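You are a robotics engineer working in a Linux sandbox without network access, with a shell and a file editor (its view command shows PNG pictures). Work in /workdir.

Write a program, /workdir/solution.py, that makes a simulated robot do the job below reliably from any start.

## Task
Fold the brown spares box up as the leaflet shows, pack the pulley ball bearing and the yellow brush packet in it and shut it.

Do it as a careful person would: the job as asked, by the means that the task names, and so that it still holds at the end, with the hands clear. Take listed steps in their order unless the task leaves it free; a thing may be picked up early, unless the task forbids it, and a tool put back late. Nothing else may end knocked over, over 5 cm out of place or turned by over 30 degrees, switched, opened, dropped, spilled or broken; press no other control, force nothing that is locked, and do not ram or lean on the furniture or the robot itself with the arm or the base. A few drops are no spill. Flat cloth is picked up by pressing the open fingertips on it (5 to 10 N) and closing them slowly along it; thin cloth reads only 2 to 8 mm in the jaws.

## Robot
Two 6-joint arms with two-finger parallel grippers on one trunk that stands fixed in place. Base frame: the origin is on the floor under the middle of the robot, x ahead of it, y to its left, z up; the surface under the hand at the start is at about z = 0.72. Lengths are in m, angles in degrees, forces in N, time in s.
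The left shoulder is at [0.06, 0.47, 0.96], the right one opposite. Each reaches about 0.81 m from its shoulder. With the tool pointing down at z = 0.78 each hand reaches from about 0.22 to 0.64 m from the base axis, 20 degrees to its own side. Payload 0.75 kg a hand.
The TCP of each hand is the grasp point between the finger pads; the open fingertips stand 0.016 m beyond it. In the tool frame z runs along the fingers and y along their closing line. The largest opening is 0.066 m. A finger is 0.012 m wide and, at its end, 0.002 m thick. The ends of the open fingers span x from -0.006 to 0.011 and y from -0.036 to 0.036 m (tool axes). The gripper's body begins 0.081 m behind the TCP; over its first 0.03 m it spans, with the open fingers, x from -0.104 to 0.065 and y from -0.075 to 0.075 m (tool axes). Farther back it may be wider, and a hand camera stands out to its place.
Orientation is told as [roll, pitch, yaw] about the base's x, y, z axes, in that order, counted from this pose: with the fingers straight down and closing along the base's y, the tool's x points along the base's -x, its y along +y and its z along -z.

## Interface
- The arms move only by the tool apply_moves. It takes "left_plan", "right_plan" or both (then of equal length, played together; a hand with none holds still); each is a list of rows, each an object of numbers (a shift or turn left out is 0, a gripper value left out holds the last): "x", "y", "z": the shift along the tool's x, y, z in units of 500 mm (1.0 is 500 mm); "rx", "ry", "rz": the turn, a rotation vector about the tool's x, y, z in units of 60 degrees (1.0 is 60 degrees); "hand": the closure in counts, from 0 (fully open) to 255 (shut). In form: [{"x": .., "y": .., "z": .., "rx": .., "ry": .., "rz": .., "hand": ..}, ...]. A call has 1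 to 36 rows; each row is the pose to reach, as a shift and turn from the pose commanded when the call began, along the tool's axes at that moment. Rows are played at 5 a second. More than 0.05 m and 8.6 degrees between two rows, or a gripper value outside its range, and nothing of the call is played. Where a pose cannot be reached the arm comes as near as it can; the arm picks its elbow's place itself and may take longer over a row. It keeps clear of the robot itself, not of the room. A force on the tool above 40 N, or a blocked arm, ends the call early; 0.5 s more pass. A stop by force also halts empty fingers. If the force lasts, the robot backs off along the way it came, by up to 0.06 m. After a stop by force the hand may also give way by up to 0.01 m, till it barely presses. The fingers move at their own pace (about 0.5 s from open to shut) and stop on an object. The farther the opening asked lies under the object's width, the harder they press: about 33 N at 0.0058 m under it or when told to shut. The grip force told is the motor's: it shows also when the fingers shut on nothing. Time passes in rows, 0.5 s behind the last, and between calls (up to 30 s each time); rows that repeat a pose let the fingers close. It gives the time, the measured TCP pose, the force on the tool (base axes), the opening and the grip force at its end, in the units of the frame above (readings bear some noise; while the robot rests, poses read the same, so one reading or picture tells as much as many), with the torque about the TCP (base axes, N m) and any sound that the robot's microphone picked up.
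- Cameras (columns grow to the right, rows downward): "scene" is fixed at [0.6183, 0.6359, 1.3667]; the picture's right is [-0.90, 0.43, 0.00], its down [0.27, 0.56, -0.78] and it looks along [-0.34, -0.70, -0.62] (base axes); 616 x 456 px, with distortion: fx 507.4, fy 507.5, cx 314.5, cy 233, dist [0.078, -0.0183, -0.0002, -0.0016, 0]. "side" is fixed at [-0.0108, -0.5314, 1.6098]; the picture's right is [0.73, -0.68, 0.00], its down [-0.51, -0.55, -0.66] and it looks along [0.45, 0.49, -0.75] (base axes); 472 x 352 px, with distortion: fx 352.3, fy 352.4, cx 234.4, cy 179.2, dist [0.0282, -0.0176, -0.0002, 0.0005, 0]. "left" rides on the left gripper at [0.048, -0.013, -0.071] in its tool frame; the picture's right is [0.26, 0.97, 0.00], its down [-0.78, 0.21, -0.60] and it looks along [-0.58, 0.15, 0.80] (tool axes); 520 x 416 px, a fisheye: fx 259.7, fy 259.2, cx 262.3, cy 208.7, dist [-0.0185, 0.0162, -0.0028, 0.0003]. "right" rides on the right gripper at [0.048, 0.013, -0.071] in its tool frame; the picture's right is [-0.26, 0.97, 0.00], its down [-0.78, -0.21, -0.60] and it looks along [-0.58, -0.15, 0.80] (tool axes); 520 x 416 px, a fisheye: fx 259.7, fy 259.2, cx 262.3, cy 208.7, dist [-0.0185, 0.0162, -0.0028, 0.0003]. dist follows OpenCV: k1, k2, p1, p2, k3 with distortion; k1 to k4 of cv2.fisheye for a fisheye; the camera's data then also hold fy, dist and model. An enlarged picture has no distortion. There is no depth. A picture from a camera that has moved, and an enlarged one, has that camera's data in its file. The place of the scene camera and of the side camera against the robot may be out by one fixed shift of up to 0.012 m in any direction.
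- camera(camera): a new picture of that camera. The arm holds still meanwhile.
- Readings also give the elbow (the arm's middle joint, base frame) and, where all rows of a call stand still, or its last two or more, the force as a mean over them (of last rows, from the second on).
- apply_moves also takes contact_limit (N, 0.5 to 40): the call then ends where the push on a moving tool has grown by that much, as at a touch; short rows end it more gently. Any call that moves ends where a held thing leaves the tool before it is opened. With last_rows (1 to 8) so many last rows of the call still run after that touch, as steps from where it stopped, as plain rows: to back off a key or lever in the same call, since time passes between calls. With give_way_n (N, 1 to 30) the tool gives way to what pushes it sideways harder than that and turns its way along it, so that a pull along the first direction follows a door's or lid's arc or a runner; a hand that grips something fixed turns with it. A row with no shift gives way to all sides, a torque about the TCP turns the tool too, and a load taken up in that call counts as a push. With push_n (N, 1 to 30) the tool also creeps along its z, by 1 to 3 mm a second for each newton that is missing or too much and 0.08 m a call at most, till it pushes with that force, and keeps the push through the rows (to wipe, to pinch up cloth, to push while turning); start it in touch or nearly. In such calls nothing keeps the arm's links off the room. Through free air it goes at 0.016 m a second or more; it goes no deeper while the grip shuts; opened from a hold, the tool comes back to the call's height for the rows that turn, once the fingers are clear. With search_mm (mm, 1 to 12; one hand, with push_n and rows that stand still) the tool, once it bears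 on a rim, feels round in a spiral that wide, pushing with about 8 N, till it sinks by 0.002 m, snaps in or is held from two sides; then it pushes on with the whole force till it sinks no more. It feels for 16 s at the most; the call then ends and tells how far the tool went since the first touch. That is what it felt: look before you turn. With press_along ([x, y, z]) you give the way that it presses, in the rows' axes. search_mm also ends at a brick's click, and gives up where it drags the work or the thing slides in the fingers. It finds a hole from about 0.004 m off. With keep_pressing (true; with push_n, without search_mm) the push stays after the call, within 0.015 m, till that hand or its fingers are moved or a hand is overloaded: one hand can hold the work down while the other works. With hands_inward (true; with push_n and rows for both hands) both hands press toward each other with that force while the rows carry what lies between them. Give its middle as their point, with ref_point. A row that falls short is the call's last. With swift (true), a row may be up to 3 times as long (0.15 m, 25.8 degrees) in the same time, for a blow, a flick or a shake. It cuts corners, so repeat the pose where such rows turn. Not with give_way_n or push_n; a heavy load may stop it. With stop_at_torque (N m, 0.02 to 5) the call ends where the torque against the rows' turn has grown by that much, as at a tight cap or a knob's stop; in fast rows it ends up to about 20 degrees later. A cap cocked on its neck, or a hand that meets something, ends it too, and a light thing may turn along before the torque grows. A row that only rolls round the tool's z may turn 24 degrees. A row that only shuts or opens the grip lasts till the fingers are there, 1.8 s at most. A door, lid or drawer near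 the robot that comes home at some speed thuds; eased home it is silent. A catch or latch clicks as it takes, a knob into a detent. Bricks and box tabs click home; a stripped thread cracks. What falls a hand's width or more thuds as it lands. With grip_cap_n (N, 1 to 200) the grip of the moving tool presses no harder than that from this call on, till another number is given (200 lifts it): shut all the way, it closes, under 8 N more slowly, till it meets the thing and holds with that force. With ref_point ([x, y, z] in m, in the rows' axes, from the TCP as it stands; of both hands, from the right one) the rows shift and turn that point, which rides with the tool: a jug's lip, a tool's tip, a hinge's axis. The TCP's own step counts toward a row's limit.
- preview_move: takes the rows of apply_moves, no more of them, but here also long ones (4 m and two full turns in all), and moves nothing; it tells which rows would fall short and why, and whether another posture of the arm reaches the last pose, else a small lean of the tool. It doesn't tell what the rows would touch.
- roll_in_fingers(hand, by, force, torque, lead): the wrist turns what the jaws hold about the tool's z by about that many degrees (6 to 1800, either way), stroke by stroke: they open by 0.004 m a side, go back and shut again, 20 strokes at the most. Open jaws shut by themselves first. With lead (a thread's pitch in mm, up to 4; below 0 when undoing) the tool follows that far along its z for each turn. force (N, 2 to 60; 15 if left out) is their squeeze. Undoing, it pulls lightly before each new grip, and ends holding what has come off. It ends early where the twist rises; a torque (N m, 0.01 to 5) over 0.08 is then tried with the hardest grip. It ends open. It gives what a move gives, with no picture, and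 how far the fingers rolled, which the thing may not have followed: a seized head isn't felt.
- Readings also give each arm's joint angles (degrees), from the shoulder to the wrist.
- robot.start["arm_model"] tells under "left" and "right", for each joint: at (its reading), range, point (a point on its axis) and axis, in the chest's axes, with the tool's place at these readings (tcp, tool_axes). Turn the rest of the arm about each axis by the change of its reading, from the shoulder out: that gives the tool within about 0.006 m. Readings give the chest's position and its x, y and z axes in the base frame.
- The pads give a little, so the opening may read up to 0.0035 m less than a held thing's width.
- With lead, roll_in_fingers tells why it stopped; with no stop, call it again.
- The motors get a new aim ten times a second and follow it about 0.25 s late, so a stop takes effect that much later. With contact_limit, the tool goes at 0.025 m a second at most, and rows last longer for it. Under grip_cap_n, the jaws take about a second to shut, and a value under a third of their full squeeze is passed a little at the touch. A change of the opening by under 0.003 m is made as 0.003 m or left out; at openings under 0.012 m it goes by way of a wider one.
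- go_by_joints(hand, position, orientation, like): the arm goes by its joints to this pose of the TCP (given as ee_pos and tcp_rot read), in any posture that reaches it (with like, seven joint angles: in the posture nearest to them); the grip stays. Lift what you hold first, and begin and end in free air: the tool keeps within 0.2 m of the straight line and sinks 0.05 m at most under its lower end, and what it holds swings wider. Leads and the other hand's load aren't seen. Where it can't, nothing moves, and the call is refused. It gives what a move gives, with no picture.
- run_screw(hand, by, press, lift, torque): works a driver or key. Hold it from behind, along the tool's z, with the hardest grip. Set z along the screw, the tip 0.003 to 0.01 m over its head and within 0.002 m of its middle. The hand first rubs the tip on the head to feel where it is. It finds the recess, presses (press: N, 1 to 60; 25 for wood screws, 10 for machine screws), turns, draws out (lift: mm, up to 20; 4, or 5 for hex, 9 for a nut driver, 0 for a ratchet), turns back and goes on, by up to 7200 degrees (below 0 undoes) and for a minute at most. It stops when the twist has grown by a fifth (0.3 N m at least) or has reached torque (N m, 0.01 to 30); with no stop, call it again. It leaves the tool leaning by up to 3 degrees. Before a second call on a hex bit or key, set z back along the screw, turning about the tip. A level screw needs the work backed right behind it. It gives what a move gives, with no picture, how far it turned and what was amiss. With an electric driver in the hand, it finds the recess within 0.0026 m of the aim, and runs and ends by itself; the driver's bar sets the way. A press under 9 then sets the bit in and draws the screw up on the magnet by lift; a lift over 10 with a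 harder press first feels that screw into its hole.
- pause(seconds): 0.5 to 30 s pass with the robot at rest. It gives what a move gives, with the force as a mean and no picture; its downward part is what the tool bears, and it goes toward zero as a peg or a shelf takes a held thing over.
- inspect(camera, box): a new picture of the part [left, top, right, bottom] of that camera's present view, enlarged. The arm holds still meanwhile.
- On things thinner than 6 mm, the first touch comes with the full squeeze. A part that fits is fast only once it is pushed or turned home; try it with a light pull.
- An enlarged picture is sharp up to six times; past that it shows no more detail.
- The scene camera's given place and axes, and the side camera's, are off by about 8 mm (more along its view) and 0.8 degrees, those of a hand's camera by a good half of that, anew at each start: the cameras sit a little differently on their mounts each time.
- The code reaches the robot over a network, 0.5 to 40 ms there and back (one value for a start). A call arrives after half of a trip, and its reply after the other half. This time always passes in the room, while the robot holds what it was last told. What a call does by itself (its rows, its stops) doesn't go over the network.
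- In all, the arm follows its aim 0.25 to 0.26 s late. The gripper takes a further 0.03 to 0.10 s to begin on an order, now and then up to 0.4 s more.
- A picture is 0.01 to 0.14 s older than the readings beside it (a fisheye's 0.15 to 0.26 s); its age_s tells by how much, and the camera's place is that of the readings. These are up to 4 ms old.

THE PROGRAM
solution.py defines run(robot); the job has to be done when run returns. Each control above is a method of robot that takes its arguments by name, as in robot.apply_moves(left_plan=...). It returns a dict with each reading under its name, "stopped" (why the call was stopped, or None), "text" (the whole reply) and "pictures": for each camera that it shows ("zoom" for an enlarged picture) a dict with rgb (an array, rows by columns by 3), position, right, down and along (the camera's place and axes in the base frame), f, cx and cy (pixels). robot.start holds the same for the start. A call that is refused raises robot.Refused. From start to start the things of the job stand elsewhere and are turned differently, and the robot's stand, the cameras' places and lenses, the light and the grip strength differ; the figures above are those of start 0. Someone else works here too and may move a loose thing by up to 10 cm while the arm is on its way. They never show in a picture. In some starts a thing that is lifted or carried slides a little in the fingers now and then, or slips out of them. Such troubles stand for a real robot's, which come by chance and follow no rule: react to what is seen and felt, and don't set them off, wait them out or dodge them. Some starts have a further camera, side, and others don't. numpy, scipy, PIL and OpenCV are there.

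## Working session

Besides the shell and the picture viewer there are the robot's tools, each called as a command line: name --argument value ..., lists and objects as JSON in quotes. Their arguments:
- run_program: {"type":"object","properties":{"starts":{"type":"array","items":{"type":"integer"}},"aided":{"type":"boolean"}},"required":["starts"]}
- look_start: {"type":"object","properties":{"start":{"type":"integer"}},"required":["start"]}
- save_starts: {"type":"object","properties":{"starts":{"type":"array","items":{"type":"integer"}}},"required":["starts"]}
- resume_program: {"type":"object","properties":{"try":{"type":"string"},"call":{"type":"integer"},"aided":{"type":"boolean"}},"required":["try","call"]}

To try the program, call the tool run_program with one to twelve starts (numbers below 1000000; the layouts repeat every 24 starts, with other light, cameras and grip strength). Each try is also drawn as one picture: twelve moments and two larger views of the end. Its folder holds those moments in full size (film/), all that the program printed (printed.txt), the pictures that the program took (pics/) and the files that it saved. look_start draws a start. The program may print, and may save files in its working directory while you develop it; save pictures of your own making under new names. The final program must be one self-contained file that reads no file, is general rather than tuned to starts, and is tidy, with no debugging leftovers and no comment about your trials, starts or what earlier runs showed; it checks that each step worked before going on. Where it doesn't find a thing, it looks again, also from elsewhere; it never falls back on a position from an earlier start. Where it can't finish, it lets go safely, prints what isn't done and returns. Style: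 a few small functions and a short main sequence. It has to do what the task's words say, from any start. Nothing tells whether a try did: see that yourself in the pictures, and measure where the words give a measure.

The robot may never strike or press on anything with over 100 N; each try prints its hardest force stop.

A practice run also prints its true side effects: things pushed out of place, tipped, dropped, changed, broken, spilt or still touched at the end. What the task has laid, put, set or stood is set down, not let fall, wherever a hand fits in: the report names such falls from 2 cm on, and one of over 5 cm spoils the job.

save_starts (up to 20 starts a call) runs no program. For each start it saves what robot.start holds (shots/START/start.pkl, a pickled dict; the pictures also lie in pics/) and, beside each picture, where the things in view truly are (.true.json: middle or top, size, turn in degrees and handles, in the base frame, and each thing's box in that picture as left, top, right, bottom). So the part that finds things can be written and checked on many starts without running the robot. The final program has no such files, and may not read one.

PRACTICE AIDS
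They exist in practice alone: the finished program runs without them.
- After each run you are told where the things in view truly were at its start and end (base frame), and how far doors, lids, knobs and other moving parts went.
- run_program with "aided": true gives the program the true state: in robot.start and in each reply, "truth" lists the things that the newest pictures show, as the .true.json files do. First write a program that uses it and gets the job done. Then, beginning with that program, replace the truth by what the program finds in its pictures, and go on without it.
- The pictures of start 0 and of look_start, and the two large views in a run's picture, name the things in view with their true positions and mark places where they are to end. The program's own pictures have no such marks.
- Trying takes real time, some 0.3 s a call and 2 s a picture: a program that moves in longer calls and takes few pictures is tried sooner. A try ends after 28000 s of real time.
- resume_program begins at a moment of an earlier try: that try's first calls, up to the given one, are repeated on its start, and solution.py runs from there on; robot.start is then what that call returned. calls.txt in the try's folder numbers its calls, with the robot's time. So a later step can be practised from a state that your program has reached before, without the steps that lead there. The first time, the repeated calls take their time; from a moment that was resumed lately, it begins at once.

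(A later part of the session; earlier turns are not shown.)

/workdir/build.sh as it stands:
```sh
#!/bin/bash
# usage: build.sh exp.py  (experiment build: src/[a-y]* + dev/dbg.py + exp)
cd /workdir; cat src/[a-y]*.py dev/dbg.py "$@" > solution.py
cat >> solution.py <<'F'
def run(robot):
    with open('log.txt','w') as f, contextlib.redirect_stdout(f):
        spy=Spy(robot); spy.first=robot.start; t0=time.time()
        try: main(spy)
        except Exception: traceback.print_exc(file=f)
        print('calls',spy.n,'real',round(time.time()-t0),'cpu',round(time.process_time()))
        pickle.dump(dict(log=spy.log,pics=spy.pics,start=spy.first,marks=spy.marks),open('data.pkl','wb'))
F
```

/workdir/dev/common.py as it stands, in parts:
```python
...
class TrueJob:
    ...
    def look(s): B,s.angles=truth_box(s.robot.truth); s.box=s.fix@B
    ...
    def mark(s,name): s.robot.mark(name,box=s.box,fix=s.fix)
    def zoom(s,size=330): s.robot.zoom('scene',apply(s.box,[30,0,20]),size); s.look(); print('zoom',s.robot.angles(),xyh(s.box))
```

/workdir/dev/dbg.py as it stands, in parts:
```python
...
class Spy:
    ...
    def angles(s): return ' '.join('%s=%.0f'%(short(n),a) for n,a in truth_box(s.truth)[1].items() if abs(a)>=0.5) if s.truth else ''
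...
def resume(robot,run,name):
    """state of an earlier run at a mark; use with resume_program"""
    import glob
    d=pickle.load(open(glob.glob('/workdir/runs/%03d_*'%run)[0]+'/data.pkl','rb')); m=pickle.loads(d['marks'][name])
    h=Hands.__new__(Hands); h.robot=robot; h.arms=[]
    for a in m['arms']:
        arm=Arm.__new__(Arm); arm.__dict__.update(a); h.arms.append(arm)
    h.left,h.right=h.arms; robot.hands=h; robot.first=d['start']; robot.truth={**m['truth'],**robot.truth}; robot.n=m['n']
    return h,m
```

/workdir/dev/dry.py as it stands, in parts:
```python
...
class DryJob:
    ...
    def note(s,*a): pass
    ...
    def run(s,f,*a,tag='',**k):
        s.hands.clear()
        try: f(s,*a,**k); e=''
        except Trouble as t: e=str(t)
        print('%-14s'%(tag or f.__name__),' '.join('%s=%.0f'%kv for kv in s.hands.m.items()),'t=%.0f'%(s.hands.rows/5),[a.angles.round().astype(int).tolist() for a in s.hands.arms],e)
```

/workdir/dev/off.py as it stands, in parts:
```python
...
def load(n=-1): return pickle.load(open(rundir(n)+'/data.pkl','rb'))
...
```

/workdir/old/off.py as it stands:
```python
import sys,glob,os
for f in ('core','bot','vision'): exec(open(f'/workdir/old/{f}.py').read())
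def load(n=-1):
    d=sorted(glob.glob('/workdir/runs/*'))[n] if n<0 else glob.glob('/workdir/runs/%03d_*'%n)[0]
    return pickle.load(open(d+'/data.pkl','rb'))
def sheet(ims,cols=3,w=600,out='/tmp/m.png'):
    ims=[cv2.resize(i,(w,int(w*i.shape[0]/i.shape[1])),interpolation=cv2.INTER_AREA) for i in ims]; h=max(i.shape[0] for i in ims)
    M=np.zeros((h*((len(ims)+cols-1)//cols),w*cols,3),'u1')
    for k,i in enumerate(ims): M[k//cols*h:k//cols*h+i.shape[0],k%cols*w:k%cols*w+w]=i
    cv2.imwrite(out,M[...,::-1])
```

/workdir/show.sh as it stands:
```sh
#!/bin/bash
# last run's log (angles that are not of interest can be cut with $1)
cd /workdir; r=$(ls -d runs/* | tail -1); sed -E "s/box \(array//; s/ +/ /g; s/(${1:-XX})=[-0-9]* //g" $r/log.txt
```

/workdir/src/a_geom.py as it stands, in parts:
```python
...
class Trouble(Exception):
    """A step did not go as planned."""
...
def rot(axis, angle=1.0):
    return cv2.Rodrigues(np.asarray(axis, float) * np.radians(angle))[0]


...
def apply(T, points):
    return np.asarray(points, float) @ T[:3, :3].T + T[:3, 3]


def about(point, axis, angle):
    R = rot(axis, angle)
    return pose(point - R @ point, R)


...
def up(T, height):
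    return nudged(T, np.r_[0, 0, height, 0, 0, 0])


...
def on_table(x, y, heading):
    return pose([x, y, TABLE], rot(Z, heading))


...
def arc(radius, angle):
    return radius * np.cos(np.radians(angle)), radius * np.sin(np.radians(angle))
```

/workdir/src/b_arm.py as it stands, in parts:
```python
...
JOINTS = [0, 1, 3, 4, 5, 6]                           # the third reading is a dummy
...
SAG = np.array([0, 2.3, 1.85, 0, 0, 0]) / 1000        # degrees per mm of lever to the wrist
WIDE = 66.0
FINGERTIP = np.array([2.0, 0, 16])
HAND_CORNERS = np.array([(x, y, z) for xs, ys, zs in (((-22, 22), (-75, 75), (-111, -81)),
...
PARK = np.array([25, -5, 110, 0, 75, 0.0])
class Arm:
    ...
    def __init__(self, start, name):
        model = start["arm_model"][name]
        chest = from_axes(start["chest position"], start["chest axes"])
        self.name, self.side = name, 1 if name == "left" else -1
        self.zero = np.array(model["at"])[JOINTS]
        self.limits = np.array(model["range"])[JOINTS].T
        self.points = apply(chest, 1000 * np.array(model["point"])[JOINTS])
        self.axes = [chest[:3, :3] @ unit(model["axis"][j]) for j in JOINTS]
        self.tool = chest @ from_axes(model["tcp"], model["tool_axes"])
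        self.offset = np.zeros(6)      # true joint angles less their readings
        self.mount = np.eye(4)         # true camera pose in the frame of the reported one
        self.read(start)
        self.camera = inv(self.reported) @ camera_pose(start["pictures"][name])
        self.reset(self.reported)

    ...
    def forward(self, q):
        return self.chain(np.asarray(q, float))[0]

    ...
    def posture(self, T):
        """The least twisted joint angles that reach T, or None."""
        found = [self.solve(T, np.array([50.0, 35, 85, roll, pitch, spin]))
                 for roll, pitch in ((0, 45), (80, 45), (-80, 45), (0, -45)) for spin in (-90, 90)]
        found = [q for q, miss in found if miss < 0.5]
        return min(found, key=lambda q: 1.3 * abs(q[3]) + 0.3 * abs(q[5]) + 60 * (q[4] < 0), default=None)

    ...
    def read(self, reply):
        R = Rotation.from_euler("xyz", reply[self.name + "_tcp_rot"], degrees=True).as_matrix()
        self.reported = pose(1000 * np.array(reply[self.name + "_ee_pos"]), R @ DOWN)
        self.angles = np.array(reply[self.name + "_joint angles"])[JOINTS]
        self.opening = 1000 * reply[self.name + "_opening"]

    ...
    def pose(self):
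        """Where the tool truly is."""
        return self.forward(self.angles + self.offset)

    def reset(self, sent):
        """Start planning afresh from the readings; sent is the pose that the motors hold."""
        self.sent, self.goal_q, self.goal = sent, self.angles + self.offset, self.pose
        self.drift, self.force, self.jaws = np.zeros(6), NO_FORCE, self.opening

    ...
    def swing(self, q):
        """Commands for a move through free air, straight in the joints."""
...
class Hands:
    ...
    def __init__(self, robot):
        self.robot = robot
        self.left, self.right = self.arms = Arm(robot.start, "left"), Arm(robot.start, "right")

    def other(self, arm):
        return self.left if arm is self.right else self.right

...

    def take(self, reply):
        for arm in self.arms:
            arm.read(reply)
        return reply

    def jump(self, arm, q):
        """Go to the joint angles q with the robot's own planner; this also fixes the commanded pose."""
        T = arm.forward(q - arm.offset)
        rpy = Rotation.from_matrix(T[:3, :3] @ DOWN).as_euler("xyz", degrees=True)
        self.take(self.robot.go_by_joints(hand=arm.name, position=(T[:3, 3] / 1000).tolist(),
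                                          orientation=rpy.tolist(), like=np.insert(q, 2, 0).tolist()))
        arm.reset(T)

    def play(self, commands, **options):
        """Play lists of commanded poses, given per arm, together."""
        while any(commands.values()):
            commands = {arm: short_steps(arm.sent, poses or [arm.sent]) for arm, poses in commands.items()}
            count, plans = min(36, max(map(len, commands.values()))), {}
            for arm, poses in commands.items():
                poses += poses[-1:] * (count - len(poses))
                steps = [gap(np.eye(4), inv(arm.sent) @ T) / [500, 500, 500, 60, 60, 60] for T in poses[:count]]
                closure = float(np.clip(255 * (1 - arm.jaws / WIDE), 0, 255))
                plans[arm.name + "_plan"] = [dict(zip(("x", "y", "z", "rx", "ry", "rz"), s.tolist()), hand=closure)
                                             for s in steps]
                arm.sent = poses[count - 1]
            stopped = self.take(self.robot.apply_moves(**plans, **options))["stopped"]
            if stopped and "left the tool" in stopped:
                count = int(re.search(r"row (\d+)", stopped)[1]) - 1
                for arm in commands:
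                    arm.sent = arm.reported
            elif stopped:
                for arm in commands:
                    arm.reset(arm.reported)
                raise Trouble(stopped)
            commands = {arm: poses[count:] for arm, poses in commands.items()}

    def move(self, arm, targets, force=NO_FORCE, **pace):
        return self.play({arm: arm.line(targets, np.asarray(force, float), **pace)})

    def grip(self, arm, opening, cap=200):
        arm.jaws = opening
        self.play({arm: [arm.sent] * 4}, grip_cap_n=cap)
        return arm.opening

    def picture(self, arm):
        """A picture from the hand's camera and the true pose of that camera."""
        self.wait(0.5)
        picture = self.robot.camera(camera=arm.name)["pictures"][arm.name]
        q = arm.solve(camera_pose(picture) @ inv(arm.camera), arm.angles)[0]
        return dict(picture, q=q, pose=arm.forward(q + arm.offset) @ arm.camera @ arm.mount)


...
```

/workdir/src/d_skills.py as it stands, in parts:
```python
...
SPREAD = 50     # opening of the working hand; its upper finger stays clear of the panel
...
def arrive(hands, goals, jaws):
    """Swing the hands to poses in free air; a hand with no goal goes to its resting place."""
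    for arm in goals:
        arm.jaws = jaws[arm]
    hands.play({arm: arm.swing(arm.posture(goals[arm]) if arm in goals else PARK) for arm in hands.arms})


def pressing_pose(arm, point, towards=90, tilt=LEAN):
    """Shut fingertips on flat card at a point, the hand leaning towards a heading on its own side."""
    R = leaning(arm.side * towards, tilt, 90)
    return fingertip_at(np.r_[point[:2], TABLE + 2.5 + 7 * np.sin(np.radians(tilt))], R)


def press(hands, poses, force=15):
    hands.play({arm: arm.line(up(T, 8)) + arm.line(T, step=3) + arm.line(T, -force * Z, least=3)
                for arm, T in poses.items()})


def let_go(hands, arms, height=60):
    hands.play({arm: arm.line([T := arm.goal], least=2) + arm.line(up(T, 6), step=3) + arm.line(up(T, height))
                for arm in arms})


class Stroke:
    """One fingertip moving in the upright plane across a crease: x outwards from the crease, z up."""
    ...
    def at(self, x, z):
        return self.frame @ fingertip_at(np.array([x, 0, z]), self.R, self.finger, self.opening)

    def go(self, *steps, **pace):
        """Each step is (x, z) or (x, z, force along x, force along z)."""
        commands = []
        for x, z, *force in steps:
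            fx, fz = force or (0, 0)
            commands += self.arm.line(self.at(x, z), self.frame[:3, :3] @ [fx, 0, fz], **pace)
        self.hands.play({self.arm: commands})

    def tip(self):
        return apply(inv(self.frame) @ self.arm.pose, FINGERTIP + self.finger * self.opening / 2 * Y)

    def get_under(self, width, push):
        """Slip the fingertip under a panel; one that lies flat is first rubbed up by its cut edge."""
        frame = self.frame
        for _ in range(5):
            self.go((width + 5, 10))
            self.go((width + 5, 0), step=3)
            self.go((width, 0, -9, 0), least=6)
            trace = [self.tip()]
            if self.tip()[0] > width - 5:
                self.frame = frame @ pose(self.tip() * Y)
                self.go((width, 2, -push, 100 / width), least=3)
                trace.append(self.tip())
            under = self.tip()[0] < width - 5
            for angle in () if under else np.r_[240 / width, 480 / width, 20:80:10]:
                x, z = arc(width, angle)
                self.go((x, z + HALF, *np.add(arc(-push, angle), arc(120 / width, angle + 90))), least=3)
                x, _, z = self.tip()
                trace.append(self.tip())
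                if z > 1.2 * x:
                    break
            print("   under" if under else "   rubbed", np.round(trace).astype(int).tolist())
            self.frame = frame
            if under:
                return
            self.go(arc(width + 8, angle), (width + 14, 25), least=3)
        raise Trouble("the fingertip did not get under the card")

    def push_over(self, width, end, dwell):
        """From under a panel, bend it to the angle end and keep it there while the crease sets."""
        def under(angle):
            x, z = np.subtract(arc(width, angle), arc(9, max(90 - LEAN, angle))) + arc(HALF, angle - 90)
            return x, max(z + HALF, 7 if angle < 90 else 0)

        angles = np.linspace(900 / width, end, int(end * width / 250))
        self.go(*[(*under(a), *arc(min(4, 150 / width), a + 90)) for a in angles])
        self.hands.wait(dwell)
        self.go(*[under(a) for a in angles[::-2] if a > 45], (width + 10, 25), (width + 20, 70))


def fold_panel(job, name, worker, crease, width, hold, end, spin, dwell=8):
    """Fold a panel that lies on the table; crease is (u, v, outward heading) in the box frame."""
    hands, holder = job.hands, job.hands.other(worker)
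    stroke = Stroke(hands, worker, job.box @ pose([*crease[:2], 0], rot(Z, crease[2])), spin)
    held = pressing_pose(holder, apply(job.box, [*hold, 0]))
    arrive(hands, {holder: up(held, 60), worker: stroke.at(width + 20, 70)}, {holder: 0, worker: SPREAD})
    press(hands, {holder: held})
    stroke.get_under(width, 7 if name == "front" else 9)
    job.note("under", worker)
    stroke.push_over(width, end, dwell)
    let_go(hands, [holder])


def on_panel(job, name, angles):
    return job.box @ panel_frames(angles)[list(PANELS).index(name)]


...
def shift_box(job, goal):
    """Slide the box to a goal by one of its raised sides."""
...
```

```bash
cd /workdir; ./show.sh 'LBE|RBE'
```

```text
push [83.2 0.2 1.3] rel [-0.7 -0.5] [0.0, 0.5, -0.0] [ -8. -22. 12.]
10 [82.6 0.5 7.1] rel [-0.3 0.4] [3.2, 0.7, 0.1] [ 4. -9. -9.]
20 [82.1 0.4 12.3] rel [-0.4 -0.2] [4.3, 3.8, 3.1] [ 6. -9. -8.]
30 [81.5 0.4 18.3] rel [-1.1 -0.4] [6.0, 6.4, 5.6] [ 2. -10. -8.]
40 [79.5 0. 22.4] rel [-0.5 -0. ] [6.1, 9.2, 8.4] [ 0. -13. -6.]
50 [78. 0.1 25.2] rel [-1.3 -0.9] [6.2, 11.6, 10.8] [ 0. -12. -6.]
60 [73.5 0.2 30.7] rel [-1.3 -1.4] [3.2, 22.8, 15.4] [ -4. -16. 2.]
70 [66.6 0.5 35.4] rel [-1.1 -1.6] [-0.2, 38.9, 15.8] [ -9. -21. 14.]
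released [97.4 -0.4 51.8] rel [-27.3 31.6] [0.8, 14.2, 1.0] [ 8. 9. -6.]
under [74.2 0.2 4.8] rel [ 8. -7.3] [0.8, 14.2, 1.2] [-6. -4. 5.]
over [102.6 -1.1 68.7] rel [-34.4 -33. ] [38.6, 13.2, 1.7] [ 7. 5. -7.]
zoom front=39 rim=13 inner=2 LS=85 LFE=90 RS=86 RFE=90 [340.4 21.9 91.2]
MARK front call 189
#192 behind r err [-0.5 0.9 -0.7] F [ 1. -1. 4.] op 49.8 front=39 rim=13 inner=2 LS=85 LFE=89 RS=86 RFE=90 ([344., 22., 91.]), 0)
#193 (40, 58, -3, 0) r err [ 6.2 -1.1 7. ] F [-9. 5. 7.] op 49.4 front=48 rim=35 inner=11 LS=85 LFE=89 RS=86 RFE=90 ([344., 22., 91.]), 0)
#194 (15, 64, -4, 0) r err [8.6 3.9 3.1] F [-11. 6. 3.] op 49.8 front=79 rim=23 inner=6 LS=85 LFE=89 RS=86 RFE=90 ([344., 22., 91.]), 0)
#195 (-5, 66, -5, 0) r err [8.2 6.5 1.3] F [-14. 7. 3.] op 49.4 front=91 rim=29 inner=8 LS=85 LFE=91 RS=86 RFE=90 ([344., 22., 91.]), 0)
#196 (-20, 62, -4, -2) r err [5.3 4.7 0.2] F [-14. 7. 3.] op 49.2 front=91 rim=45 inner=13 LS=85 LFE=95 RS=86 RFE=95 ([344., 21., 91.]), 0)
#197 (-33, 52, -3, -4) r err [ 3.1 3.6 -1.5] F [-14. 7. 4.] op 49.4 front=91 rim=67 inner=13 LS=85 LFE=97 RS=86 RFE=95 ([344., 21., 91.]), 0)
#198 (-37, 42, -1, -5) r err [ 1.6 2.6 -1.1] F [-7. 6. 7.] op 49.6 front=91 rim=80 inner=15 LS=87 LFE=98 RS=87 RFE=96 ([344., 21., 91.]), 0)
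#199 (-36, 32, 0, -5) r err [ 0.6 3.2 -2.5] F [ 1. -0. 7.] op 49.8 front=91 rim=94 inner=16 LS=90 LFE=95 RS=90 RFE=95 ([344., 21., 91.]), 0)
#200 (-32, 22, 0, -4) r err [2.2 3. 0.2] F [3. 1. 8.] op 50.0 front=91 rim=98 inner=24 LS=91 LFE=94 RS=91 RFE=94 ([344., 21., 91.]), 0)
#201 op 40 r err [5.2 0.7 3.7] F [-9. 8. 5.] op 40.1 front=91 rim=98 inner=27 LS=91 LFE=93 RS=91 RFE=94 ([344., 21., 91.]), 0)
 * call 202 stopped stopped in row 4 (right hand): the held thing left the tool; the commanded pose is now the measured one
#203 op 30 r err [-2.2 -1.4 3.9] F [-2. 1. -2.] op 27.6 front=90 rim=98 inner=43 LS=91 LFE=92 RS=91 RFE=92 ([345., 21., 91.]), 0)
 * call 204 stopped stopped in row 3 (right hand): the held thing left the tool; the commanded pose is now the measured one
#205 op 20 r err [ 0.6 -5.5 10.5] F [-3. 2. -3.] op 17.3 front=88 rim=95 inner=62 back=2 LS=90 LFE=89 RS=90 RFE=89 ([348., 24., 92.]), 2)
#206 op 10 r err [ 5.1 -5.1 9.7] F [ 15. -10. 1.] op 17.3 front=88 rim=95 inner=63 back=2 LS=90 LFE=89 RS=90 RFE=89 ([348., 23., 92.]), 2)
#207 squeezed r err [ 4.6 -4.8 9.7] F [ 13. -10. 1.] op 17.3 front=88 rim=94 inner=64 back=2 LS=90 LFE=89 RS=90 RFE=89 ([347., 23., 92.]), 2)
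zoom front=52 rim=55 inner=34 LS=85 LFE=88 RS=87 RFE=89 [343.4 20. 92.2]
MARK rolled call 214
calls 214 real 127 cpu 2
```

```bash
cd /workdir; python3 - <<'F'
exec(open('dev/off.py').read())
d=load(28)
for i,l in enumerate(d['log']):
    if 32<=i<=43 and 'right_opening' in l: print(i+166,l['call'],l['clock'],l['right_opening'],l['right_gripper_force'],l['right_force'],l['right_moment'],l['left_force'],l['stopped'])
print(d['log'][39]['text'])
F
sed -n 200,210p runs/028_start3/calls.txt | cut -c1-200
```

```text
198 apply_moves 442.2 0.0496 0.0 [-6.1, -7.4, 6.7] [-0.18, 0.16, 0.04] [-4.3, 6.0, 22.0] None
199 apply_moves 443.3 0.0498 0.1 [0.0, 1.3, 7.3] [-0.16, 0.16, 0.05] [-4.3, 5.2, 21.4] None
200 apply_moves 444.4 0.05 0.3 [-0.7, 3.0, 8.1] [-0.15, 0.07, 0.06] [-4.7, 5.1, 20.5] None
201 apply_moves 445.8 0.0401 0.2 [-8.1, -9.1, 5.2] [0.11, -0.13, 0.06] [-3.5, 4.5, 21.7] None
202 apply_moves 447.3 0.0306 1.7 [4.2, 7.5, -0.2] [0.29, -0.2, 0.0] [-0.5, 1.6, 3.2] stopped in row 4 (right hand): the held thing left the tool; the commanded pose is now the measured one
203 apply_moves 448.0 0.0276 2.2 [-1.2, -2.2, -1.7] [0.03, 0.12, -0.03] [0.3, 1.5, 1.3] None
204 apply_moves 449.4 0.0175 24.3 [-5.1, -6.3, -0.3] [0.31, -0.32, 0.01] [-1.4, 1.1, 1.1] stopped in row 3 (right hand): the held thing left the tool; the commanded pose is now the measured one
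205 apply_moves 450.3 0.0173 24.0 [-1.7, -3.4, -2.8] [0.06, -0.18, 0.09] [-2.0, 1.8, 2.4] None
206 apply_moves 451.6 0.0173 23.7 [9.4, 15.5, 0.6] [-0.17, -0.04, 0.04] [-0.7, 0.9, 0.4] None
207 apply_moves 452.9 0.0173 22.8 [9.6, 13.0, 1.0] [-0.04, 0.0, 0.01] [-0.2, 1.0, 0.2] None
208 apply_moves 456.4 0.0296 0.3 [3.8, 5.3, -4.1] [0.32, -0.11, -0.02] [-0.8, 0.7, -0.5] None
209 apply_moves 458.1 0.0295 0.0 [1.4, 2.1, -6.8] [0.23, -0.14, -0.01] [-0.5, -0.2, -0.1] None
clock: 450.3
left_ee_pos: [0.3509, 0.0818, 0.7392]
left_tcp_rot: [-0.2, 40.1, 92.4]
left_force: [-2.0, 1.8, 2.4]
left_moment: [-0.03, 0.01, 0.08]
left_opening: 0.0
left_gripper_force: 26.3
left_joint angles: [42.3, 39.7, 0.0, 110.8, 92.5, 27.2, 49.5]
left_elbow: [0.2351, 0.3101, 1.1531]
right_ee_pos: [0.3498, -0.03, 0.7614]
right_tcp_rot: [2.9, 1.2, 0.9]
right_force: [-1.7, -3.4, -2.8]
right_moment: [0.06, -0.18, 0.09]
right_opening: 0.0173
right_gripper_force: 24.0
right_joint angles: [55.6, 48.3, 0.0, 72.6, 3.2, 57.4, 53.0]
right_elbow: [0.209, -0.2519, 1.115]
right joints allow a turn about the tool's z of: [120.0, -220.0]
chest position: [-0.0001, -0.0, 0.9599]
chest axes: [[1.0, 0.0, 0.0001], [0.0, 1.0, 0.0], [-0.0001, 0.0, 1.0]]
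200 444.4 s apply_moves
201 445.8 s apply_moves
202 447.3 s apply_moves
203 448.0 s apply_moves
204 449.4 s apply_moves
205 450.3 s apply_moves
206 451.6 s apply_moves
207 452.9 s apply_moves
208 456.4 s apply_moves
209 458.1 s apply_moves
210 460.0 s apply_moves
```

```bash
cd /workdir; python3 - <<'F'
s=open('src/b_arm.py').read()
old=s[s.index("            if stopped and \"left the tool\" in stopped:"):s.index("    def move(self, arm")]
new='''            if stopped and "left the tool" in stopped:      # card that gives way between the jaws
                count = int(re.search(r"row (\\d+)", stopped)[1]) - 1
                for arm in self.arms:
                    commands.setdefault(arm, [arm.sent] * (count + 1))
                    arm.sent = arm.reported
            elif stopped:
                for arm in self.arms:
                    arm.reset(arm.reported)
                raise Trouble(stopped)
            commands = {arm: poses[count:] for arm, poses in commands.items()}

'''
s=s.replace(old,new)
open('src/b_arm.py','w').write(s)
F
cat > dev/e12.py <<'F'
def main(robot):
    job=TrueJob(robot,28,'front'); h=hands=job.hands; L,R=h.arms; worker=R; holder=L; spin=180
    stroke = Stroke(hands, worker, job.box @ pose([-61.5, 0, 0], rot(Z, 180)), spin, tilt=0, opening=50, outer=False)
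    held = pressing_pose(holder, apply(job.box, [45, 0, 0]))
    arrive(hands, {holder: up(held, 60), worker: stroke.at(75, 110)}, {holder: 0, worker: 50})
    press(hands, {holder: held})
    def say(t):
        job.look(); print(t,stroke.tip().round(1),[job.angles[k] for k in('front','rim','inner','left front ear','left side')],np.round(robot.last['right_force']),R.opening,robot.last['right_gripper_force'],robot.truth['brown spares box']['tilt'])
    stroke.go((75, 50), step=10)
    stroke.go((40, 58, -3, 0), (15, 64, -4, 0), (-5, 66, -4, 0), (-20, 62, -4, -2), (-33, 52, -3, -3), (-37, 42, -1, -4),step=6); say('over')
    for step in ((-37, 31, 0, -4), (-33, 21, 0, -3)):
        stroke.go(step, step=5); say(step)
    for opening, z in ((36, 19), (28, 13), (22, 10), (16, 8)):
        worker.jaws = stroke.opening = opening
        stroke.go((2 - opening, z), least=4); say(opening)
    stroke.opening=12; worker.jaws=0; stroke.go((-10,8),least=6); say('shut')
    job.zoom(200)
    P=apply(stroke.frame,[-4,0,8]); T=worker.goal
    for a in (8,0,-6,0):
        hands.move(worker,about(P,stroke.frame[:3,1],a)@T,turn=2); say('roll %d'%a)
    hands.grip(worker, 30); say('open')
    hands.move(worker, up(worker.goal, 60), step=10)
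    let_go(hands, [holder]); h.picture(R); arrive(h,{},{}); job.zoom(250); job.mark('rolled')
F
./build.sh dev/common.py dev/e12.py
```

```text
(no output)
```

resume_program --try "028_start3" --call 189 --aided true

```text
start 3: the program ran to its end; ended at 467 s after 25 calls; force stops 0; side effects: none; picture: runs/029_start3/film.png
truly, at the start (base frame, m): brown spares box middle [0.324, -0.033, 0.721], turned -92.0 degrees; pulley ball bearing middle [0.393, 0.183, 0.731], turned 169.0 degrees; brown spares box inside top [0.325, -0.033, 0.723], turned -92.0 degrees; yellow brush packet middle [0.416, -0.233, 0.731], turned -55.0 degrees; brown spares box right back ear middle [0.401, -0.136, 0.721], turned to 0.0 degrees (shut 90.0, open 0.0); brown spares box right side middle [0.32, -0.134, 0.721], turned to 0.0 degrees (shut 90.0, open 0.0); brown spares box right lid wing middle [0.48, -0.129, 0.721], turned to 0.0 degrees (shut 90.0, open 0.0); brown spares box left side middle [0.327, 0.068, 0.721], turned to 0.0 degrees (shut 90.0, open 0.0); brown spares box right front ear middle [0.238, -0.131, 0.721], turned to -0.0 degrees (shut 90.0, open 0.0); brown spares box left back ear middle [0.407, 0.065, 0.721], turned to 0.0 degrees (shut 90.0, open 0.0); brown spares box back wall middle [0.405, -0.035, 0.721], turned to -0.0 degrees (shut 90.0, open 0.0); brown spares box left front ear middle [0.244, 0.071, 0.721], turned to -0.0 degrees (shut 90.0, open 0.0); brown spares box lid middle [0.481, -0.038, 0.721], turned to -0.0 degrees (shut 90.0, open 0.0); brown spares box left lid wing middle [0.486, 0.053, 0.721], turned to 0.0 degrees (shut 90.0, open 0.0); brown spares box front wall middle [0.242, -0.03, 0.721],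 turned to -0.0 degrees (shut 90.0, open 0.0); brown spares box wall top middle [0.219, -0.03, 0.721], turned to -0.0 degrees (shut 90.0, open 0.0)
truly, at the end (base frame, m): brown spares box middle [0.348, 0.023, 0.721], turned 2.0 degrees; pulley ball bearing middle [0.325, 0.38, 0.731], turned 169.0 degrees; brown spares box inside top [0.348, 0.024, 0.723], turned 2.0 degrees; yellow brush packet middle [0.323, -0.381, 0.731], turned -54.0 degrees; brown spares box lid flap middle [0.341, 0.251, 0.722], turned to -0.0 degrees (shut 90.0, open 0.0); brown spares box lid middle [0.343, 0.18, 0.722], turned to 0.1 degrees (shut 90.0, open 0.0); brown spares box right lid wing middle [0.434, 0.185, 0.722], turned to 0.1 degrees (shut 90.0, open 0.0); brown spares box left lid wing middle [0.252, 0.179, 0.722], turned to 0.1 degrees (shut 90.0, open 0.0); leaflet middle [0.635, -0.406, 0.853], turned -93.0 degrees; brown spares box back wall middle [0.346, 0.104, 0.722], turned to 0.1 degrees (shut 90.0, open 0.0); brown spares box right back ear middle [0.406, 0.083, 0.741], turned to 90.3 degrees (shut 90.0, open 0.0); brown spares box left back ear middle [0.287, 0.08, 0.741], turned to 87.3 degrees (shut 90.0, open 0.0); brown spares box wall top middle [0.35, -0.036, 0.761], turned to 79.9 degrees (shut 90.0, open 0.0); brown spares box front wall middle [0.35, -0.039, 0.741], turned to 89.3 degrees (shut 90.0, open 0.0); brown spares box inner wall middle [0.35, -0.032, 0.742], turned to 98.8 degrees (shut 90.0, open 0.0); brown spares box left front ear middle [0.292, -0.038, 0.742], turned to 89.5 degrees (shut 90.0, open 0.0)
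truly, parts that move: brown spares box right back ear turns from 90 (shut) to 0 (open) degrees: 0 at the start, 0 to 90.4 on the way, 90.3 at the end; brown spares box right side turns from 90 (shut) to 0 (open) degrees: 0 at the start, 0 to 90.5 on the way, 88.4 at the end; brown spares box right lid wing turns from 90 (shut) to 0 (open) degrees: 0 at the start, 0 to 0.1 on the way, 0.1 at the end; brown spares box left side turns from 90 (shut) to 0 (open) degrees: 0 at the start, 0 to 90.4 on the way, 88.4 at the end; brown spares box right front ear turns from 90 (shut) to 0 (open) degrees: -0 at the start, -0 to 96.9 on the way, 89.5 at the end; brown spares box left back ear turns from 90 (shut) to 0 (open) degrees: 0 at the start, 0 to 87.4 on the way, 87.3 at the end; brown spares box back wall turns from 90 (shut) to 0 (open) degrees: -0 at the start, -0 to 1 on the way, 0.1 at the end; brown spares box left front ear turns from 90 (shut) to 0 (open) degrees: -0 at the start, -0 to 98.2 on the way, 89.5 at the end
```

```bash
cd /workdir; ./show.sh 'LBE|RBE'
```

```text
over [-38.7 -1.8 41. ] [91.0, 79.1, 15.2, 98.2, 87.0] [ -8. -12. 5.] 49.6 0.1 0
(-37, 31, 0, -4) [-38.3 0.1 29.9] [90.0, 90.1, 21.1, 94.2, 89.0] [-3. -5. 5.] 50.0 0.0 0
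(-33, 21, 0, -3) [-35. -0.4 21.8] [89.9, 98.1, 25.3, 93.1, 90.4] [1. 4. 8.] 50.2 0.0 0
36 [-32.4 -0.1 20.5] [90.4, 97.3, 28.7, 92.4, 90.4] [-10. -16. 8.] 37.0 2.7 0
 * call 197 stopped stopped in row 4 (right hand): the held thing left the tool; the commanded pose is now the measured one
28 [-24. 3. 15.2] [90.7, 97.9, 47.2, 91.8, 90.4] [2. 1. 1.] 27.0 3.9 0
 * call 199 stopped stopped in row 3 (right hand): the held thing left the tool; the commanded pose is now the measured one
22 [-18.4 4.3 14.9] [90.3, 97.1, 56.7, 90.6, 90.4] [ 8. 9. -0.] 21.7 7.9 0
16 [-13.9 4.3 15.9] [88.3, 94.2, 63.9, 89.4, 89.5] [ 7. 9. -5.] 19.400000000000002 19.9 0
shut [-11.3 5.4 17.8] [88.4, 85.3, 77.3, 89.7, 88.4] [ 8. 10. -4.] 16.9 27.1 1
zoom front=88 rim=85 inner=77 back=1 LS=88 LFE=90 RS=88 RFE=89 [342.4 22. 91.2]
roll 8 [-8.4 5.8 17.9] [89.9, 69.9, 110.1, 89.5, 87.8] [ 6. 8. -2.] 9.700000000000001 27.9 0
 * call 205 heard click, click
roll 0 [-7.4 6. 15.5] [90.1, 80.2, 100.4, 89.8, 88.3] [-10. -17. 4.] 8.6 23.8 0
roll -6 [-7.9 6.3 16.1] [90.6, 80.3, 100.3, 90.0, 88.4] [-11. -20. 6.] 8.9 25.3 1
roll 0 [-8.6 7.6 16.3] [89.9, 80.2, 100.3, 89.5, 88.4] [ 8. 7. -2.] 8.6 23.6 0
open [-12.6 4. 15.9] [89.3, 79.9, 98.8, 89.5, 88.4] [ 7. 9. -6.] 30.599999999999998 0.0 0
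zoom front=89 rim=80 inner=99 LS=88 LFE=90 RS=88 RFE=90 [344.4 23. 92.2]
MARK rolled call 214
calls 214 real 64 cpu 1
```

```bash
cd /workdir; python3 - <<'F'
exec(open('dev/off.py').read())
for r in (21,28,29):
    d=load(r); 
    for i,l in enumerate(d['log']):
        if 'right_opening' in l and l['plan'] and (i>=len(d['log'])-3 or (r==29 and 7<=i<=12)):
            print(r,i,l['call'],[ (np.array(l[n+'_joint angles'])[JOINTS]-l['plan'][n][0]).round(1).tolist() for n in('left','right')],np.round(l['right_ee_pos'],4),np.round(l['left_ee_pos'],4),(l['stopped'] or '')[:20])
F
```

```text
21 82 pause [[0.1, 0.0, 0.4, 0.8, -0.2, -0.9], [-0.2, -0.2, 0.2, -0.2, 0.2, 0.1]] [ 0.3535 -0.1376  0.8218] [0.3438 0.0453 0.7995] 
28 47 apply_moves [[-1.5, -2.2, -0.3, 1.8, -0.4, -1.6], [-0.0, -1.3, 0.3, 0.4, -0.3, -0.2]] [ 0.351  -0.3275  0.9922] [0.3552 0.332  1.0017] 
29 7 apply_moves [[-0.0, 0.3, -0.2, -0.2, -0.4, -0.3], [-0.0, -0.2, -0.1, -0.1, 0.6, 0.4]] [ 0.3445 -0.0224  0.7583] [0.3483 0.0805 0.7383] 
29 8 apply_moves [[-0.0, 0.2, -0.2, -0.4, -0.4, -0.2], [-0.4, -0.1, -0.2, -0.0, 0.7, -0.2]] [ 0.3474 -0.0276  0.7524] [0.3484 0.0806 0.7388] stopped in row 4 (ri
29 9 apply_moves [[-0.0, 0.3, -0.3, -0.7, -0.4, 0.3], [-0.4, -0.1, -0.3, -0.0, 0.6, -0.2]] [ 0.3478 -0.0273  0.7525] [0.3489 0.0807 0.7385] 
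29 10 apply_moves [[-0.1, 0.2, -0.3, -0.6, -0.5, 0.3], [-0.4, -0.3, -0.6, -0.1, 1.0, -0.1]] [ 0.3491 -0.0294  0.7521] [0.3494 0.0811 0.7387] stopped in row 3 (ri
29 11 apply_moves [[-0.0, 0.3, -0.3, -0.3, -0.6, -0.3], [-0.4, -0.5, -0.1, -0.2, 0.4, -0.1]] [ 0.3492 -0.0294  0.7521] [0.3495 0.0811 0.7384] 
29 12 apply_moves [[-0.0, 0.3, -0.3, -0.3, -0.6, -0.3], [-0.3, -0.9, -0.0, -0.2, 0.3, -0.2]] [ 0.3496 -0.0312  0.7533] [0.3496 0.0812 0.7385] 
29 24 apply_moves [[-0.3, -1.1, -0.1, 0.6, -0.1, -0.3], [-0.3, -1.1, 0.0, 0.7, -0.2, -0.5]] [ 0.352  -0.327   0.9929] [0.3524 0.33   0.994 ] 
```

```bash
cd /workdir
python3 - <<'F'
s=open('src/b_arm.py').read()
old=s[s.index("            if stopped and \"left the tool\" in stopped:"):s.index("    def move(self, arm")]
new='''            if stopped:
                count = int(re.search(r"row (\\d+)|$", stopped)[1] or count) - 1
                for arm in self.arms:
                    commands.setdefault(arm, [arm.sent] * (count + 1))
                    arm.sent, arm.unsure = arm.forward(arm.angles - SINK), True
                if "left the tool" not in stopped:      # card giving way between the jaws is no trouble
                    for arm in self.arms:
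                        arm.reset(arm.sent)
                    raise Trouble(stopped)
            commands = {arm: poses[count:] for arm, poses in commands.items()}

'''
s=s.replace(old,new)
s=s.replace("WIDE = 66.0\n","SINK = np.array([0, 0.55, 0.05, 0, 0, 0])             # how far the joints sink after a stop\nWIDE = 66.0\n")
s=s.replace("        self.read(start)\n        self.camera","        self.unsure = True             # of the pose that the motors hold\n        self.read(start)\n        self.camera")
s=s.replace("        arm.reset(T)\n","        arm.reset(T)\n        arm.unsure = False\n")
s=s.replace('''    def take(self, reply):
        for arm''','''    def take(self, reply):
        self.clicks += (reply.get("heard") or "").count("click")
        for arm''')
s=s.replace("        self.robot = robot\n","        self.robot, self.clicks = robot, 0\n")
open('src/b_arm.py','w').write(s)

s=open('src/d_skills.py').read()
s=s.replace('''    hands.play({arm: arm.swing(arm.posture(goals[arm]) if arm in goals else PARK) for arm in hands.arms})
''','''    for arm in hands.arms:
        if arm.unsure:
            hands.jump(arm, arm.goal_q)
    hands.play({arm: arm.swing(arm.posture(goals[arm]) if arm in goals else PARK) for arm in hands.arms})
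''')
old=s[s.index("    def get_under("):s.index("    def push_over(")]
new='''    def rub_up(self, width, pivot, end):
        """Press on the cut edge of card that lies flat and take it along, till its crease keeps a bend."""
        radius = width - pivot
        self.go((width + 5, 10))
        self.go((width + 5, 0), step=3)
        self.go((width, 0, -8, 0), least=6)
        self.go(*[(*np.add(arc(radius, a), (pivot, 1)), *np.add(arc(-8, a), arc(1 + a / 50, a + 90)))
                  for a in np.linspace(0, end, int(end * radius / 110))[1:]])
        x, y, z = self.tip()
        print('   rubbed', self.tip().round(1), np.add(arc(radius, end), (pivot, 1)).round(1))
        self.go(np.add(arc(radius + 12, end), (pivot, 1)), least=3)
        self.go((width + 14, radius))

'''
s=s.replace(old,new)
old=s[s.index("def fold_panel("):s.index("def on_panel(")]
new='''def fold_panel(job, name, worker, crease, width, hold, end, spin, dwell=8, pivot=0):
    """Fold a panel that lies on the table; crease is (u, v, outward heading) in the box frame."""
    hands, holder = job.hands, job.hands.other(worker)
    frame = job.box @ pose([*crease[:2], 0], rot(Z, crease[2]))
    steep, stroke = Stroke(hands, worker, frame, spin, 15), Stroke(hands, worker, frame, spin)
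    held = pressing_pose(holder, apply(job.box, [*hold, 0]))
    arrive(hands, {holder: up(held, 60), worker: steep.at(width + 20, 70)}, {holder: 0, worker: SPREAD})
    press(hands, {holder: held})
    steep.rub_up(width, pivot, 80 if pivot else 62)
    job.note("rubbed", worker)
    stroke.go((width + 10, 20))
    stroke.go((width + 3, 6), (width - 9, 6), step=5)
    job.note("under", worker)
    stroke.push_over(width, end, dwell)
    let_go(hands, [holder])


'''
s=s.replace(old,new)
open('src/d_skills.py','w').write(s)
s=open('dev/dbg.py').read()
s=s.replace("h.robot=robot; h.arms=[]","h.robot=robot; h.arms=[]; h.clicks=0").replace("arm.__dict__.update(a);","arm.unsure=True; arm.__dict__.update(a);")
open('dev/dbg.py','w').write(s)
F
cat > dev/e13.py <<'F'
def main(robot):
    job=TrueJob(robot,29,'rolled'); h=hands=job.hands; L,R=h.arms
    shift_box(job,on_table(275,60,0)); job.zoom()
    fold_panel(job,'left wing',L,(168,77,90),31.6,(160,-10),160,180); job.look(); job.note('lw',L)
    fold_panel(job,'right wing',R,(168,-77,-90),31.6,(160,0),160,0); job.look(); job.note('rw',R)
    shift_box(job,on_table(350,-30,90)); job.zoom()
    fold_panel(job,'flap',L,(213.5,0,0),31,(138,0),168,0); job.look(); job.note('flap',L)
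    arrive(h,{},{}); job.zoom(); job.mark('flap')
F
cat > /tmp/dry1.py <<'F'
exec(open('dev/dry.py').read())
Stroke.tip=lambda s: np.zeros(3)
A={'left side':88,'right side':88,'left front ear':90,'right front ear':90,'left back ear':90,'right back ear':90,'front':90,'rim':80,'inner':100}
for c in((275,60,0),(275,60,10),(285,40,0)):
  j=DryJob(*c,A); L,R=j.hands.arms; L.unsure=R.unsure=False; print(c)
  for sp in(0,180):
    j.run(fold_panel,'left wing',L,(168,77,90),31.6,(160,-10),160,sp,tag='lw%d'%sp)
    j.run(fold_panel,'right wing',R,(168,-77,-90),31.6,(160,0),160,sp,tag='rw%d'%sp)
j=DryJob(350,-30,90,dict(A,**{'left wing':95,'right wing':95})); L,R=j.hands.arms; L.unsure=R.unsure=False
for sp in(0,180): j.run(fold_panel,'flap',L,(213.5,0,0),31,(138,0),168,sp,tag='fl%d'%sp)
F
python3 /tmp/dry1.py | grep -v rubbed | cut -c1-130
```

```text
(275, 60, 0)
lw0            hands=34 platform=170 leaflet=0 limit=11 q4=36 reach=538 table=18 card=39 t=39 [[23, 31, 104, 59, 44, -21], [45, 52
rw0            hands=18 platform=129 leaflet=58 limit=14 q4=35 reach=557 table=18 card=38 t=22 [[36, 48, 90, 67, 35, 71], [45, 50,
lw180          hands=53 platform=129 leaflet=52 limit=11 q4=36 reach=538 table=18 card=39 t=22 [[34, 38, 93, 18, 43, -159], [45, 5
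rw180          hands=25 platform=130 leaflet=11 limit=12 q4=35 reach=560 table=18 card=38 t=44 [[36, 40, 92, 59, 38, 81], [36, 40,
(275, 60, 10)
lw0            hands=34 platform=158 leaflet=0 limit=7 q4=30 reach=558 table=18 card=30 t=39 [[22, 25, 117, 69, 36, -26], [47, 56,
rw0            hands=10 platform=145 leaflet=72 limit=3 q4=35 reach=593 table=18 card=51 t=22 [[33, 46, 95, 69, 35, 65], [45, 60, 
lw180          hands=57 platform=103 leaflet=40 limit=7 q4=32 reach=558 table=18 card=30 t=22 [[33, 32, 104, 19, 35, -152], [47, 6
rw180          hands=25 platform=103 leaflet=16 limit=2 q4=35 reach=596 table=18 card=32 t=43 [[33, 38, 97, 61, 38, 76], [37, 49, 
(285, 40, 0)
lw0            hands=34 platform=180 leaflet=0 limit=12 q4=36 reach=532 table=18 card=39 t=39 [[25, 34, 99, 57, 44, -17], [43, 51,
rw0            hands=18 platform=139 leaflet=36 limit=15 q4=35 reach=550 table=18 card=38 t=22 [[37, 51, 84, 63, 35, 77], [42, 49,
lw180          hands=53 platform=138 leaflet=30 limit=12 q4=36 reach=532 table=18 card=39 t=22 [[35, 41, 87, 17, 45, -156], [43, 5
rw180          hands=25 platform=139 leaflet=0 limit=7 q4=35 reach=553 table=18 card=38 t=44 [[37, 43, 86, 55, 39, 86], [34, 39, 8
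fl0            hands=22 platform=85 leaflet=21 limit=12 q4=26 reach=530 table=18 card=3 t=39 [[22, 19, 129, 71, 39, -38], [56, 50,
fl180          hands=46 platform=36 leaflet=150 limit=7 q4=26 reach=530 table=18 card=3 t=19 [[36, 25, 119, 25, 30, -165], [56, 58
```

```bash
cd /workdir; sed -i 's/held = pressing_pose(holder, apply(job.box, \[\*hold, 0\]))/held = pressing_pose(holder, apply(job.box, [*hold[:2], 0]), tilt=hold[2])/' src/d_skills.py
cat > /tmp/dry1.py <<'F'
exec(open('dev/dry.py').read())
Stroke.tip=lambda s: np.zeros(3)
A={'left side':88,'right side':88,'left front ear':90,'right front ear':90,'left back ear':90,'right back ear':90,'front':90,'rim':80,'inner':100}
def J(c,**k):
    j=DryJob(*c,dict(A,**{a.replace('_',' '):b for a,b in k.items()})); L,R=j.hands.arms; L.unsure=R.unsure=False; return j,L,R
for c in((275,50,0),(265,40,-5)):
    j,L,R=J(c); j.run(fold_panel,'right wing',R,(168,-77,-90),31.6,(160,30,40),160,0,tag='rw0')
    j,L,R=J(c,right_wing=95); j.run(fold_panel,'left wing',L,(168,77,90),31.6,(160,0,40),160,180,tag='lw180')
for hold in((138,0,30),(125,0,25),(115,0,20),(120,0,30)):
    j,L,R=J((350,-30,90)); j.run(fold_panel,'flap',L,(213.5,0,0),31,hold,168,180,tag=str(hold))
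F
python3 /tmp/dry1.py | grep -v rubbed | cut -c1-100
```

```text
rw0            hands=69 platform=129 leaflet=29 limit=16 q4=35 reach=550 table=18 card=47 t=19 [[34,
lw180          hands=48 platform=129 leaflet=0 limit=11 q4=36 reach=538 table=18 card=34 t=19 [[35, 
rw0            hands=69 platform=106 leaflet=37 limit=21 q4=34 reach=518 table=18 card=40 t=18 [[37,
lw180          hands=47 platform=127 leaflet=0 limit=15 q4=33 reach=514 table=18 card=33 t=19 [[37, 
(138, 0, 30)   hands=29 platform=36 leaflet=27 limit=7 q4=26 reach=553 table=46 card=25 t=19 [[36, 2
(125, 0, 25)   hands=31 platform=36 leaflet=32 limit=7 q4=26 reach=555 table=60 card=25 t=19 [[36, 2
(115, 0, 20)   hands=29 platform=36 leaflet=32 limit=7 q4=26 reach=561 table=73 card=34 t=19 [[36, 2
(120, 0, 30)   hands=45 platform=36 leaflet=25 limit=7 q4=26 reach=538 table=46 card=9 t=19 [[36, 25
```

```bash
cd /workdir; cat > dev/e13.py <<'F'
def main(robot):
    job=TrueJob(robot,29,'rolled'); h=hands=job.hands; L,R=h.arms
    shift_box(job,on_table(270,45,0)); job.zoom()
    fold_panel(job,'right wing',R,(168,-77,-90),31.6,(160,30,40),160,0); job.look(); job.note('rw',R)
    fold_panel(job,'left wing',L,(168,77,90),31.6,(160,0,40),160,180); job.look(); job.note('lw',L)
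    shift_box(job,on_table(350,-30,90)); job.zoom()
    fold_panel(job,'flap',L,(213.5,0,0),31,(125,0,25),168,180); job.look(); job.note('flap',L)
    arrive(h,{},{}); job.zoom(); job.mark('flap')
F
./build.sh dev/common.py dev/e13.py
```

```text
(no output)
```

resume_program --try "029_start3" --call 214 --aided true

```text
start 3: the program ran to its end; ended at 487 s after 9 calls; force stops 0; side effects: none; picture: runs/030_start3/film.png
truly, at the start (base frame, m): brown spares box middle [0.324, -0.033, 0.721], turned -92.0 degrees; pulley ball bearing middle [0.393, 0.183, 0.731], turned 169.0 degrees; brown spares box inside top [0.325, -0.033, 0.723], turned -92.0 degrees; yellow brush packet middle [0.416, -0.233, 0.731], turned -55.0 degrees; brown spares box right back ear middle [0.401, -0.136, 0.721], turned to 0.0 degrees (shut 90.0, open 0.0); brown spares box right side middle [0.32, -0.134, 0.721], turned to 0.0 degrees (shut 90.0, open 0.0); brown spares box right lid wing middle [0.48, -0.129, 0.721], turned to 0.0 degrees (shut 90.0, open 0.0); brown spares box left side middle [0.327, 0.068, 0.721], turned to 0.0 degrees (shut 90.0, open 0.0); brown spares box right front ear middle [0.238, -0.131, 0.721], turned to -0.0 degrees (shut 90.0, open 0.0); brown spares box left back ear middle [0.407, 0.065, 0.721], turned to 0.0 degrees (shut 90.0, open 0.0); brown spares box back wall middle [0.405, -0.035, 0.721], turned to -0.0 degrees (shut 90.0, open 0.0); brown spares box left front ear middle [0.244, 0.071, 0.721], turned to -0.0 degrees (shut 90.0, open 0.0); brown spares box lid middle [0.481, -0.038, 0.721], turned to -0.0 degrees (shut 90.0, open 0.0); brown spares box left lid wing middle [0.486, 0.053, 0.721],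 turned to 0.0 degrees (shut 90.0, open 0.0); brown spares box front wall middle [0.242, -0.03, 0.721], turned to -0.0 degrees (shut 90.0, open 0.0); brown spares box wall top middle [0.219, -0.03, 0.721], turned to -0.0 degrees (shut 90.0, open 0.0)
truly, at the end (base frame, m): brown spares box middle [0.334, -0.009, 0.722], turned 2.0 degrees; pulley ball bearing middle [0.325, 0.38, 0.731], turned 169.0 degrees; brown spares box inside top [0.334, -0.007, 0.723], turned 2.0 degrees; yellow brush packet middle [0.323, -0.381, 0.731], turned -54.0 degrees; brown spares box left front ear middle [0.278, -0.069, 0.742], turned to 89.5 degrees (shut 90.0, open 0.0); brown spares box left side middle [0.252, -0.011, 0.741], turned to 88.4 degrees (shut 90.0, open 0.0); brown spares box wall top middle [0.336, -0.067, 0.761], turned to 80.0 degrees (shut 90.0, open 0.0); brown spares box inner wall middle [0.336, -0.063, 0.742], turned to 98.8 degrees (shut 90.0, open 0.0); brown spares box front wall middle [0.336, -0.07, 0.741], turned to 89.3 degrees (shut 90.0, open 0.0); brown spares box left back ear middle [0.273, 0.049, 0.742], turned to 87.3 degrees (shut 90.0, open 0.0); brown spares box right front ear middle [0.394, -0.065, 0.742], turned to 89.5 degrees (shut 90.0, open 0.0); brown spares box back wall middle [0.332, 0.073, 0.722], turned to -0.2 degrees (shut 90.0, open 0.0); brown spares box right side middle [0.416, -0.006, 0.741], turned to 88.3 degrees (shut 90.0, open 0.0); brown spares box right back ear middle [0.392, 0.051, 0.742], turned to 90.0 degrees (shut 90.0, open 0.0); brown spares box left lid wing middle [0.238, 0.148, 0.722], turned to 0.1 degrees (shut 90.0, open 0.0); brown spares box lid middle [0.33, 0.149, 0.722], turned to 0.1 degrees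 (shut 90.0, open 0.0)
truly, parts that move: brown spares box right back ear turns from 90 (shut) to 0 (open) degrees: 0 at the start, 0 to 90.3 on the way, 90 at the end; brown spares box right side turns from 90 (shut) to 0 (open) degrees: 0 at the start, 0 to 90.5 on the way, 88.3 at the end; brown spares box right lid wing turns from 90 (shut) to 0 (open) degrees: 0 at the start, 0 to 0.2 on the way, 0.2 at the end; brown spares box left side turns from 90 (shut) to 0 (open) degrees: 0 at the start, 0 to 90.4 on the way, 88.4 at the end; brown spares box right front ear turns from 90 (shut) to 0 (open) degrees: -0 at the start, -0 to 96.9 on the way, 89.5 at the end; brown spares box left back ear turns from 90 (shut) to 0 (open) degrees: 0 at the start, 0 to 87.3 on the way, 87.3 at the end; brown spares box back wall turns from 90 (shut) to 0 (open) degrees: -0 at the start, -0.2 to 1 on the way, -0.2 at the end; brown spares box left front ear turns from 90 (shut) to 0 (open) degrees: -0 at the start, -0 to 98.2 on the way, 89.5 at the end
```

```bash
cd /workdir; ./show.sh 'LBE|RBE|LFE|RFE|front|rim|inner'
```

```text
#219 pinch 0.0 l err [-2.7 2.3 2.6] F [-0. 1. 5.] op 0.0 LS=88 RS=88 ([352., 21., 93.]), 1)
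zoom LS=88 RS=88 [330.5 -9.1 92.2]
Traceback (most recent call last):
 File "solution.py", line 780, in run
 try: main(spy)
 ~~~~^^^^^
 File "solution.py", line 772, in main
 fold_panel(job,'right wing',R,(168,-77,-90),31.6,(160,30,40),160,0); job.look(); job.note('rw',R)
 ~~~~~~~~~~^^^^^^^^^^^^^^^^^^^^^^^^^^^^^^^^^^^^^^^^^^^^^^^^^^^^^^^^^
 File "solution.py", line 596, in fold_panel
 arrive(hands, {holder: up(held, 60), worker: steep.at(width + 20, 70)}, {holder: 0, worker: SPREAD})
 ~~~~~~^^^^^^^^^^^^^^^^^^^^^^^^^^^^^^^^^^^^^^^^^^^^^^^^^^^^^^^^^^^^^^^^^^^^^^^^^^^^^^^^^^^^^^^^^^^^^^
 File "solution.py", line 525, in arrive
 hands.play({arm: arm.swing(arm.posture(goals[arm]) if arm in goals else PARK) for arm in hands.arms})
 ~~~~~~~~~^^^^^^^^^^^^^^^^^^^^^^^^^^^^^^^^^^^^^^^^^^^^^^^^^^^
 File "solution.py", line 221, in swing
 raise Trouble(f"the {self.name} arm cannot reach its place")
<run_path>.Trouble: the right arm cannot reach its place
calls 223 real 22 cpu 3
```

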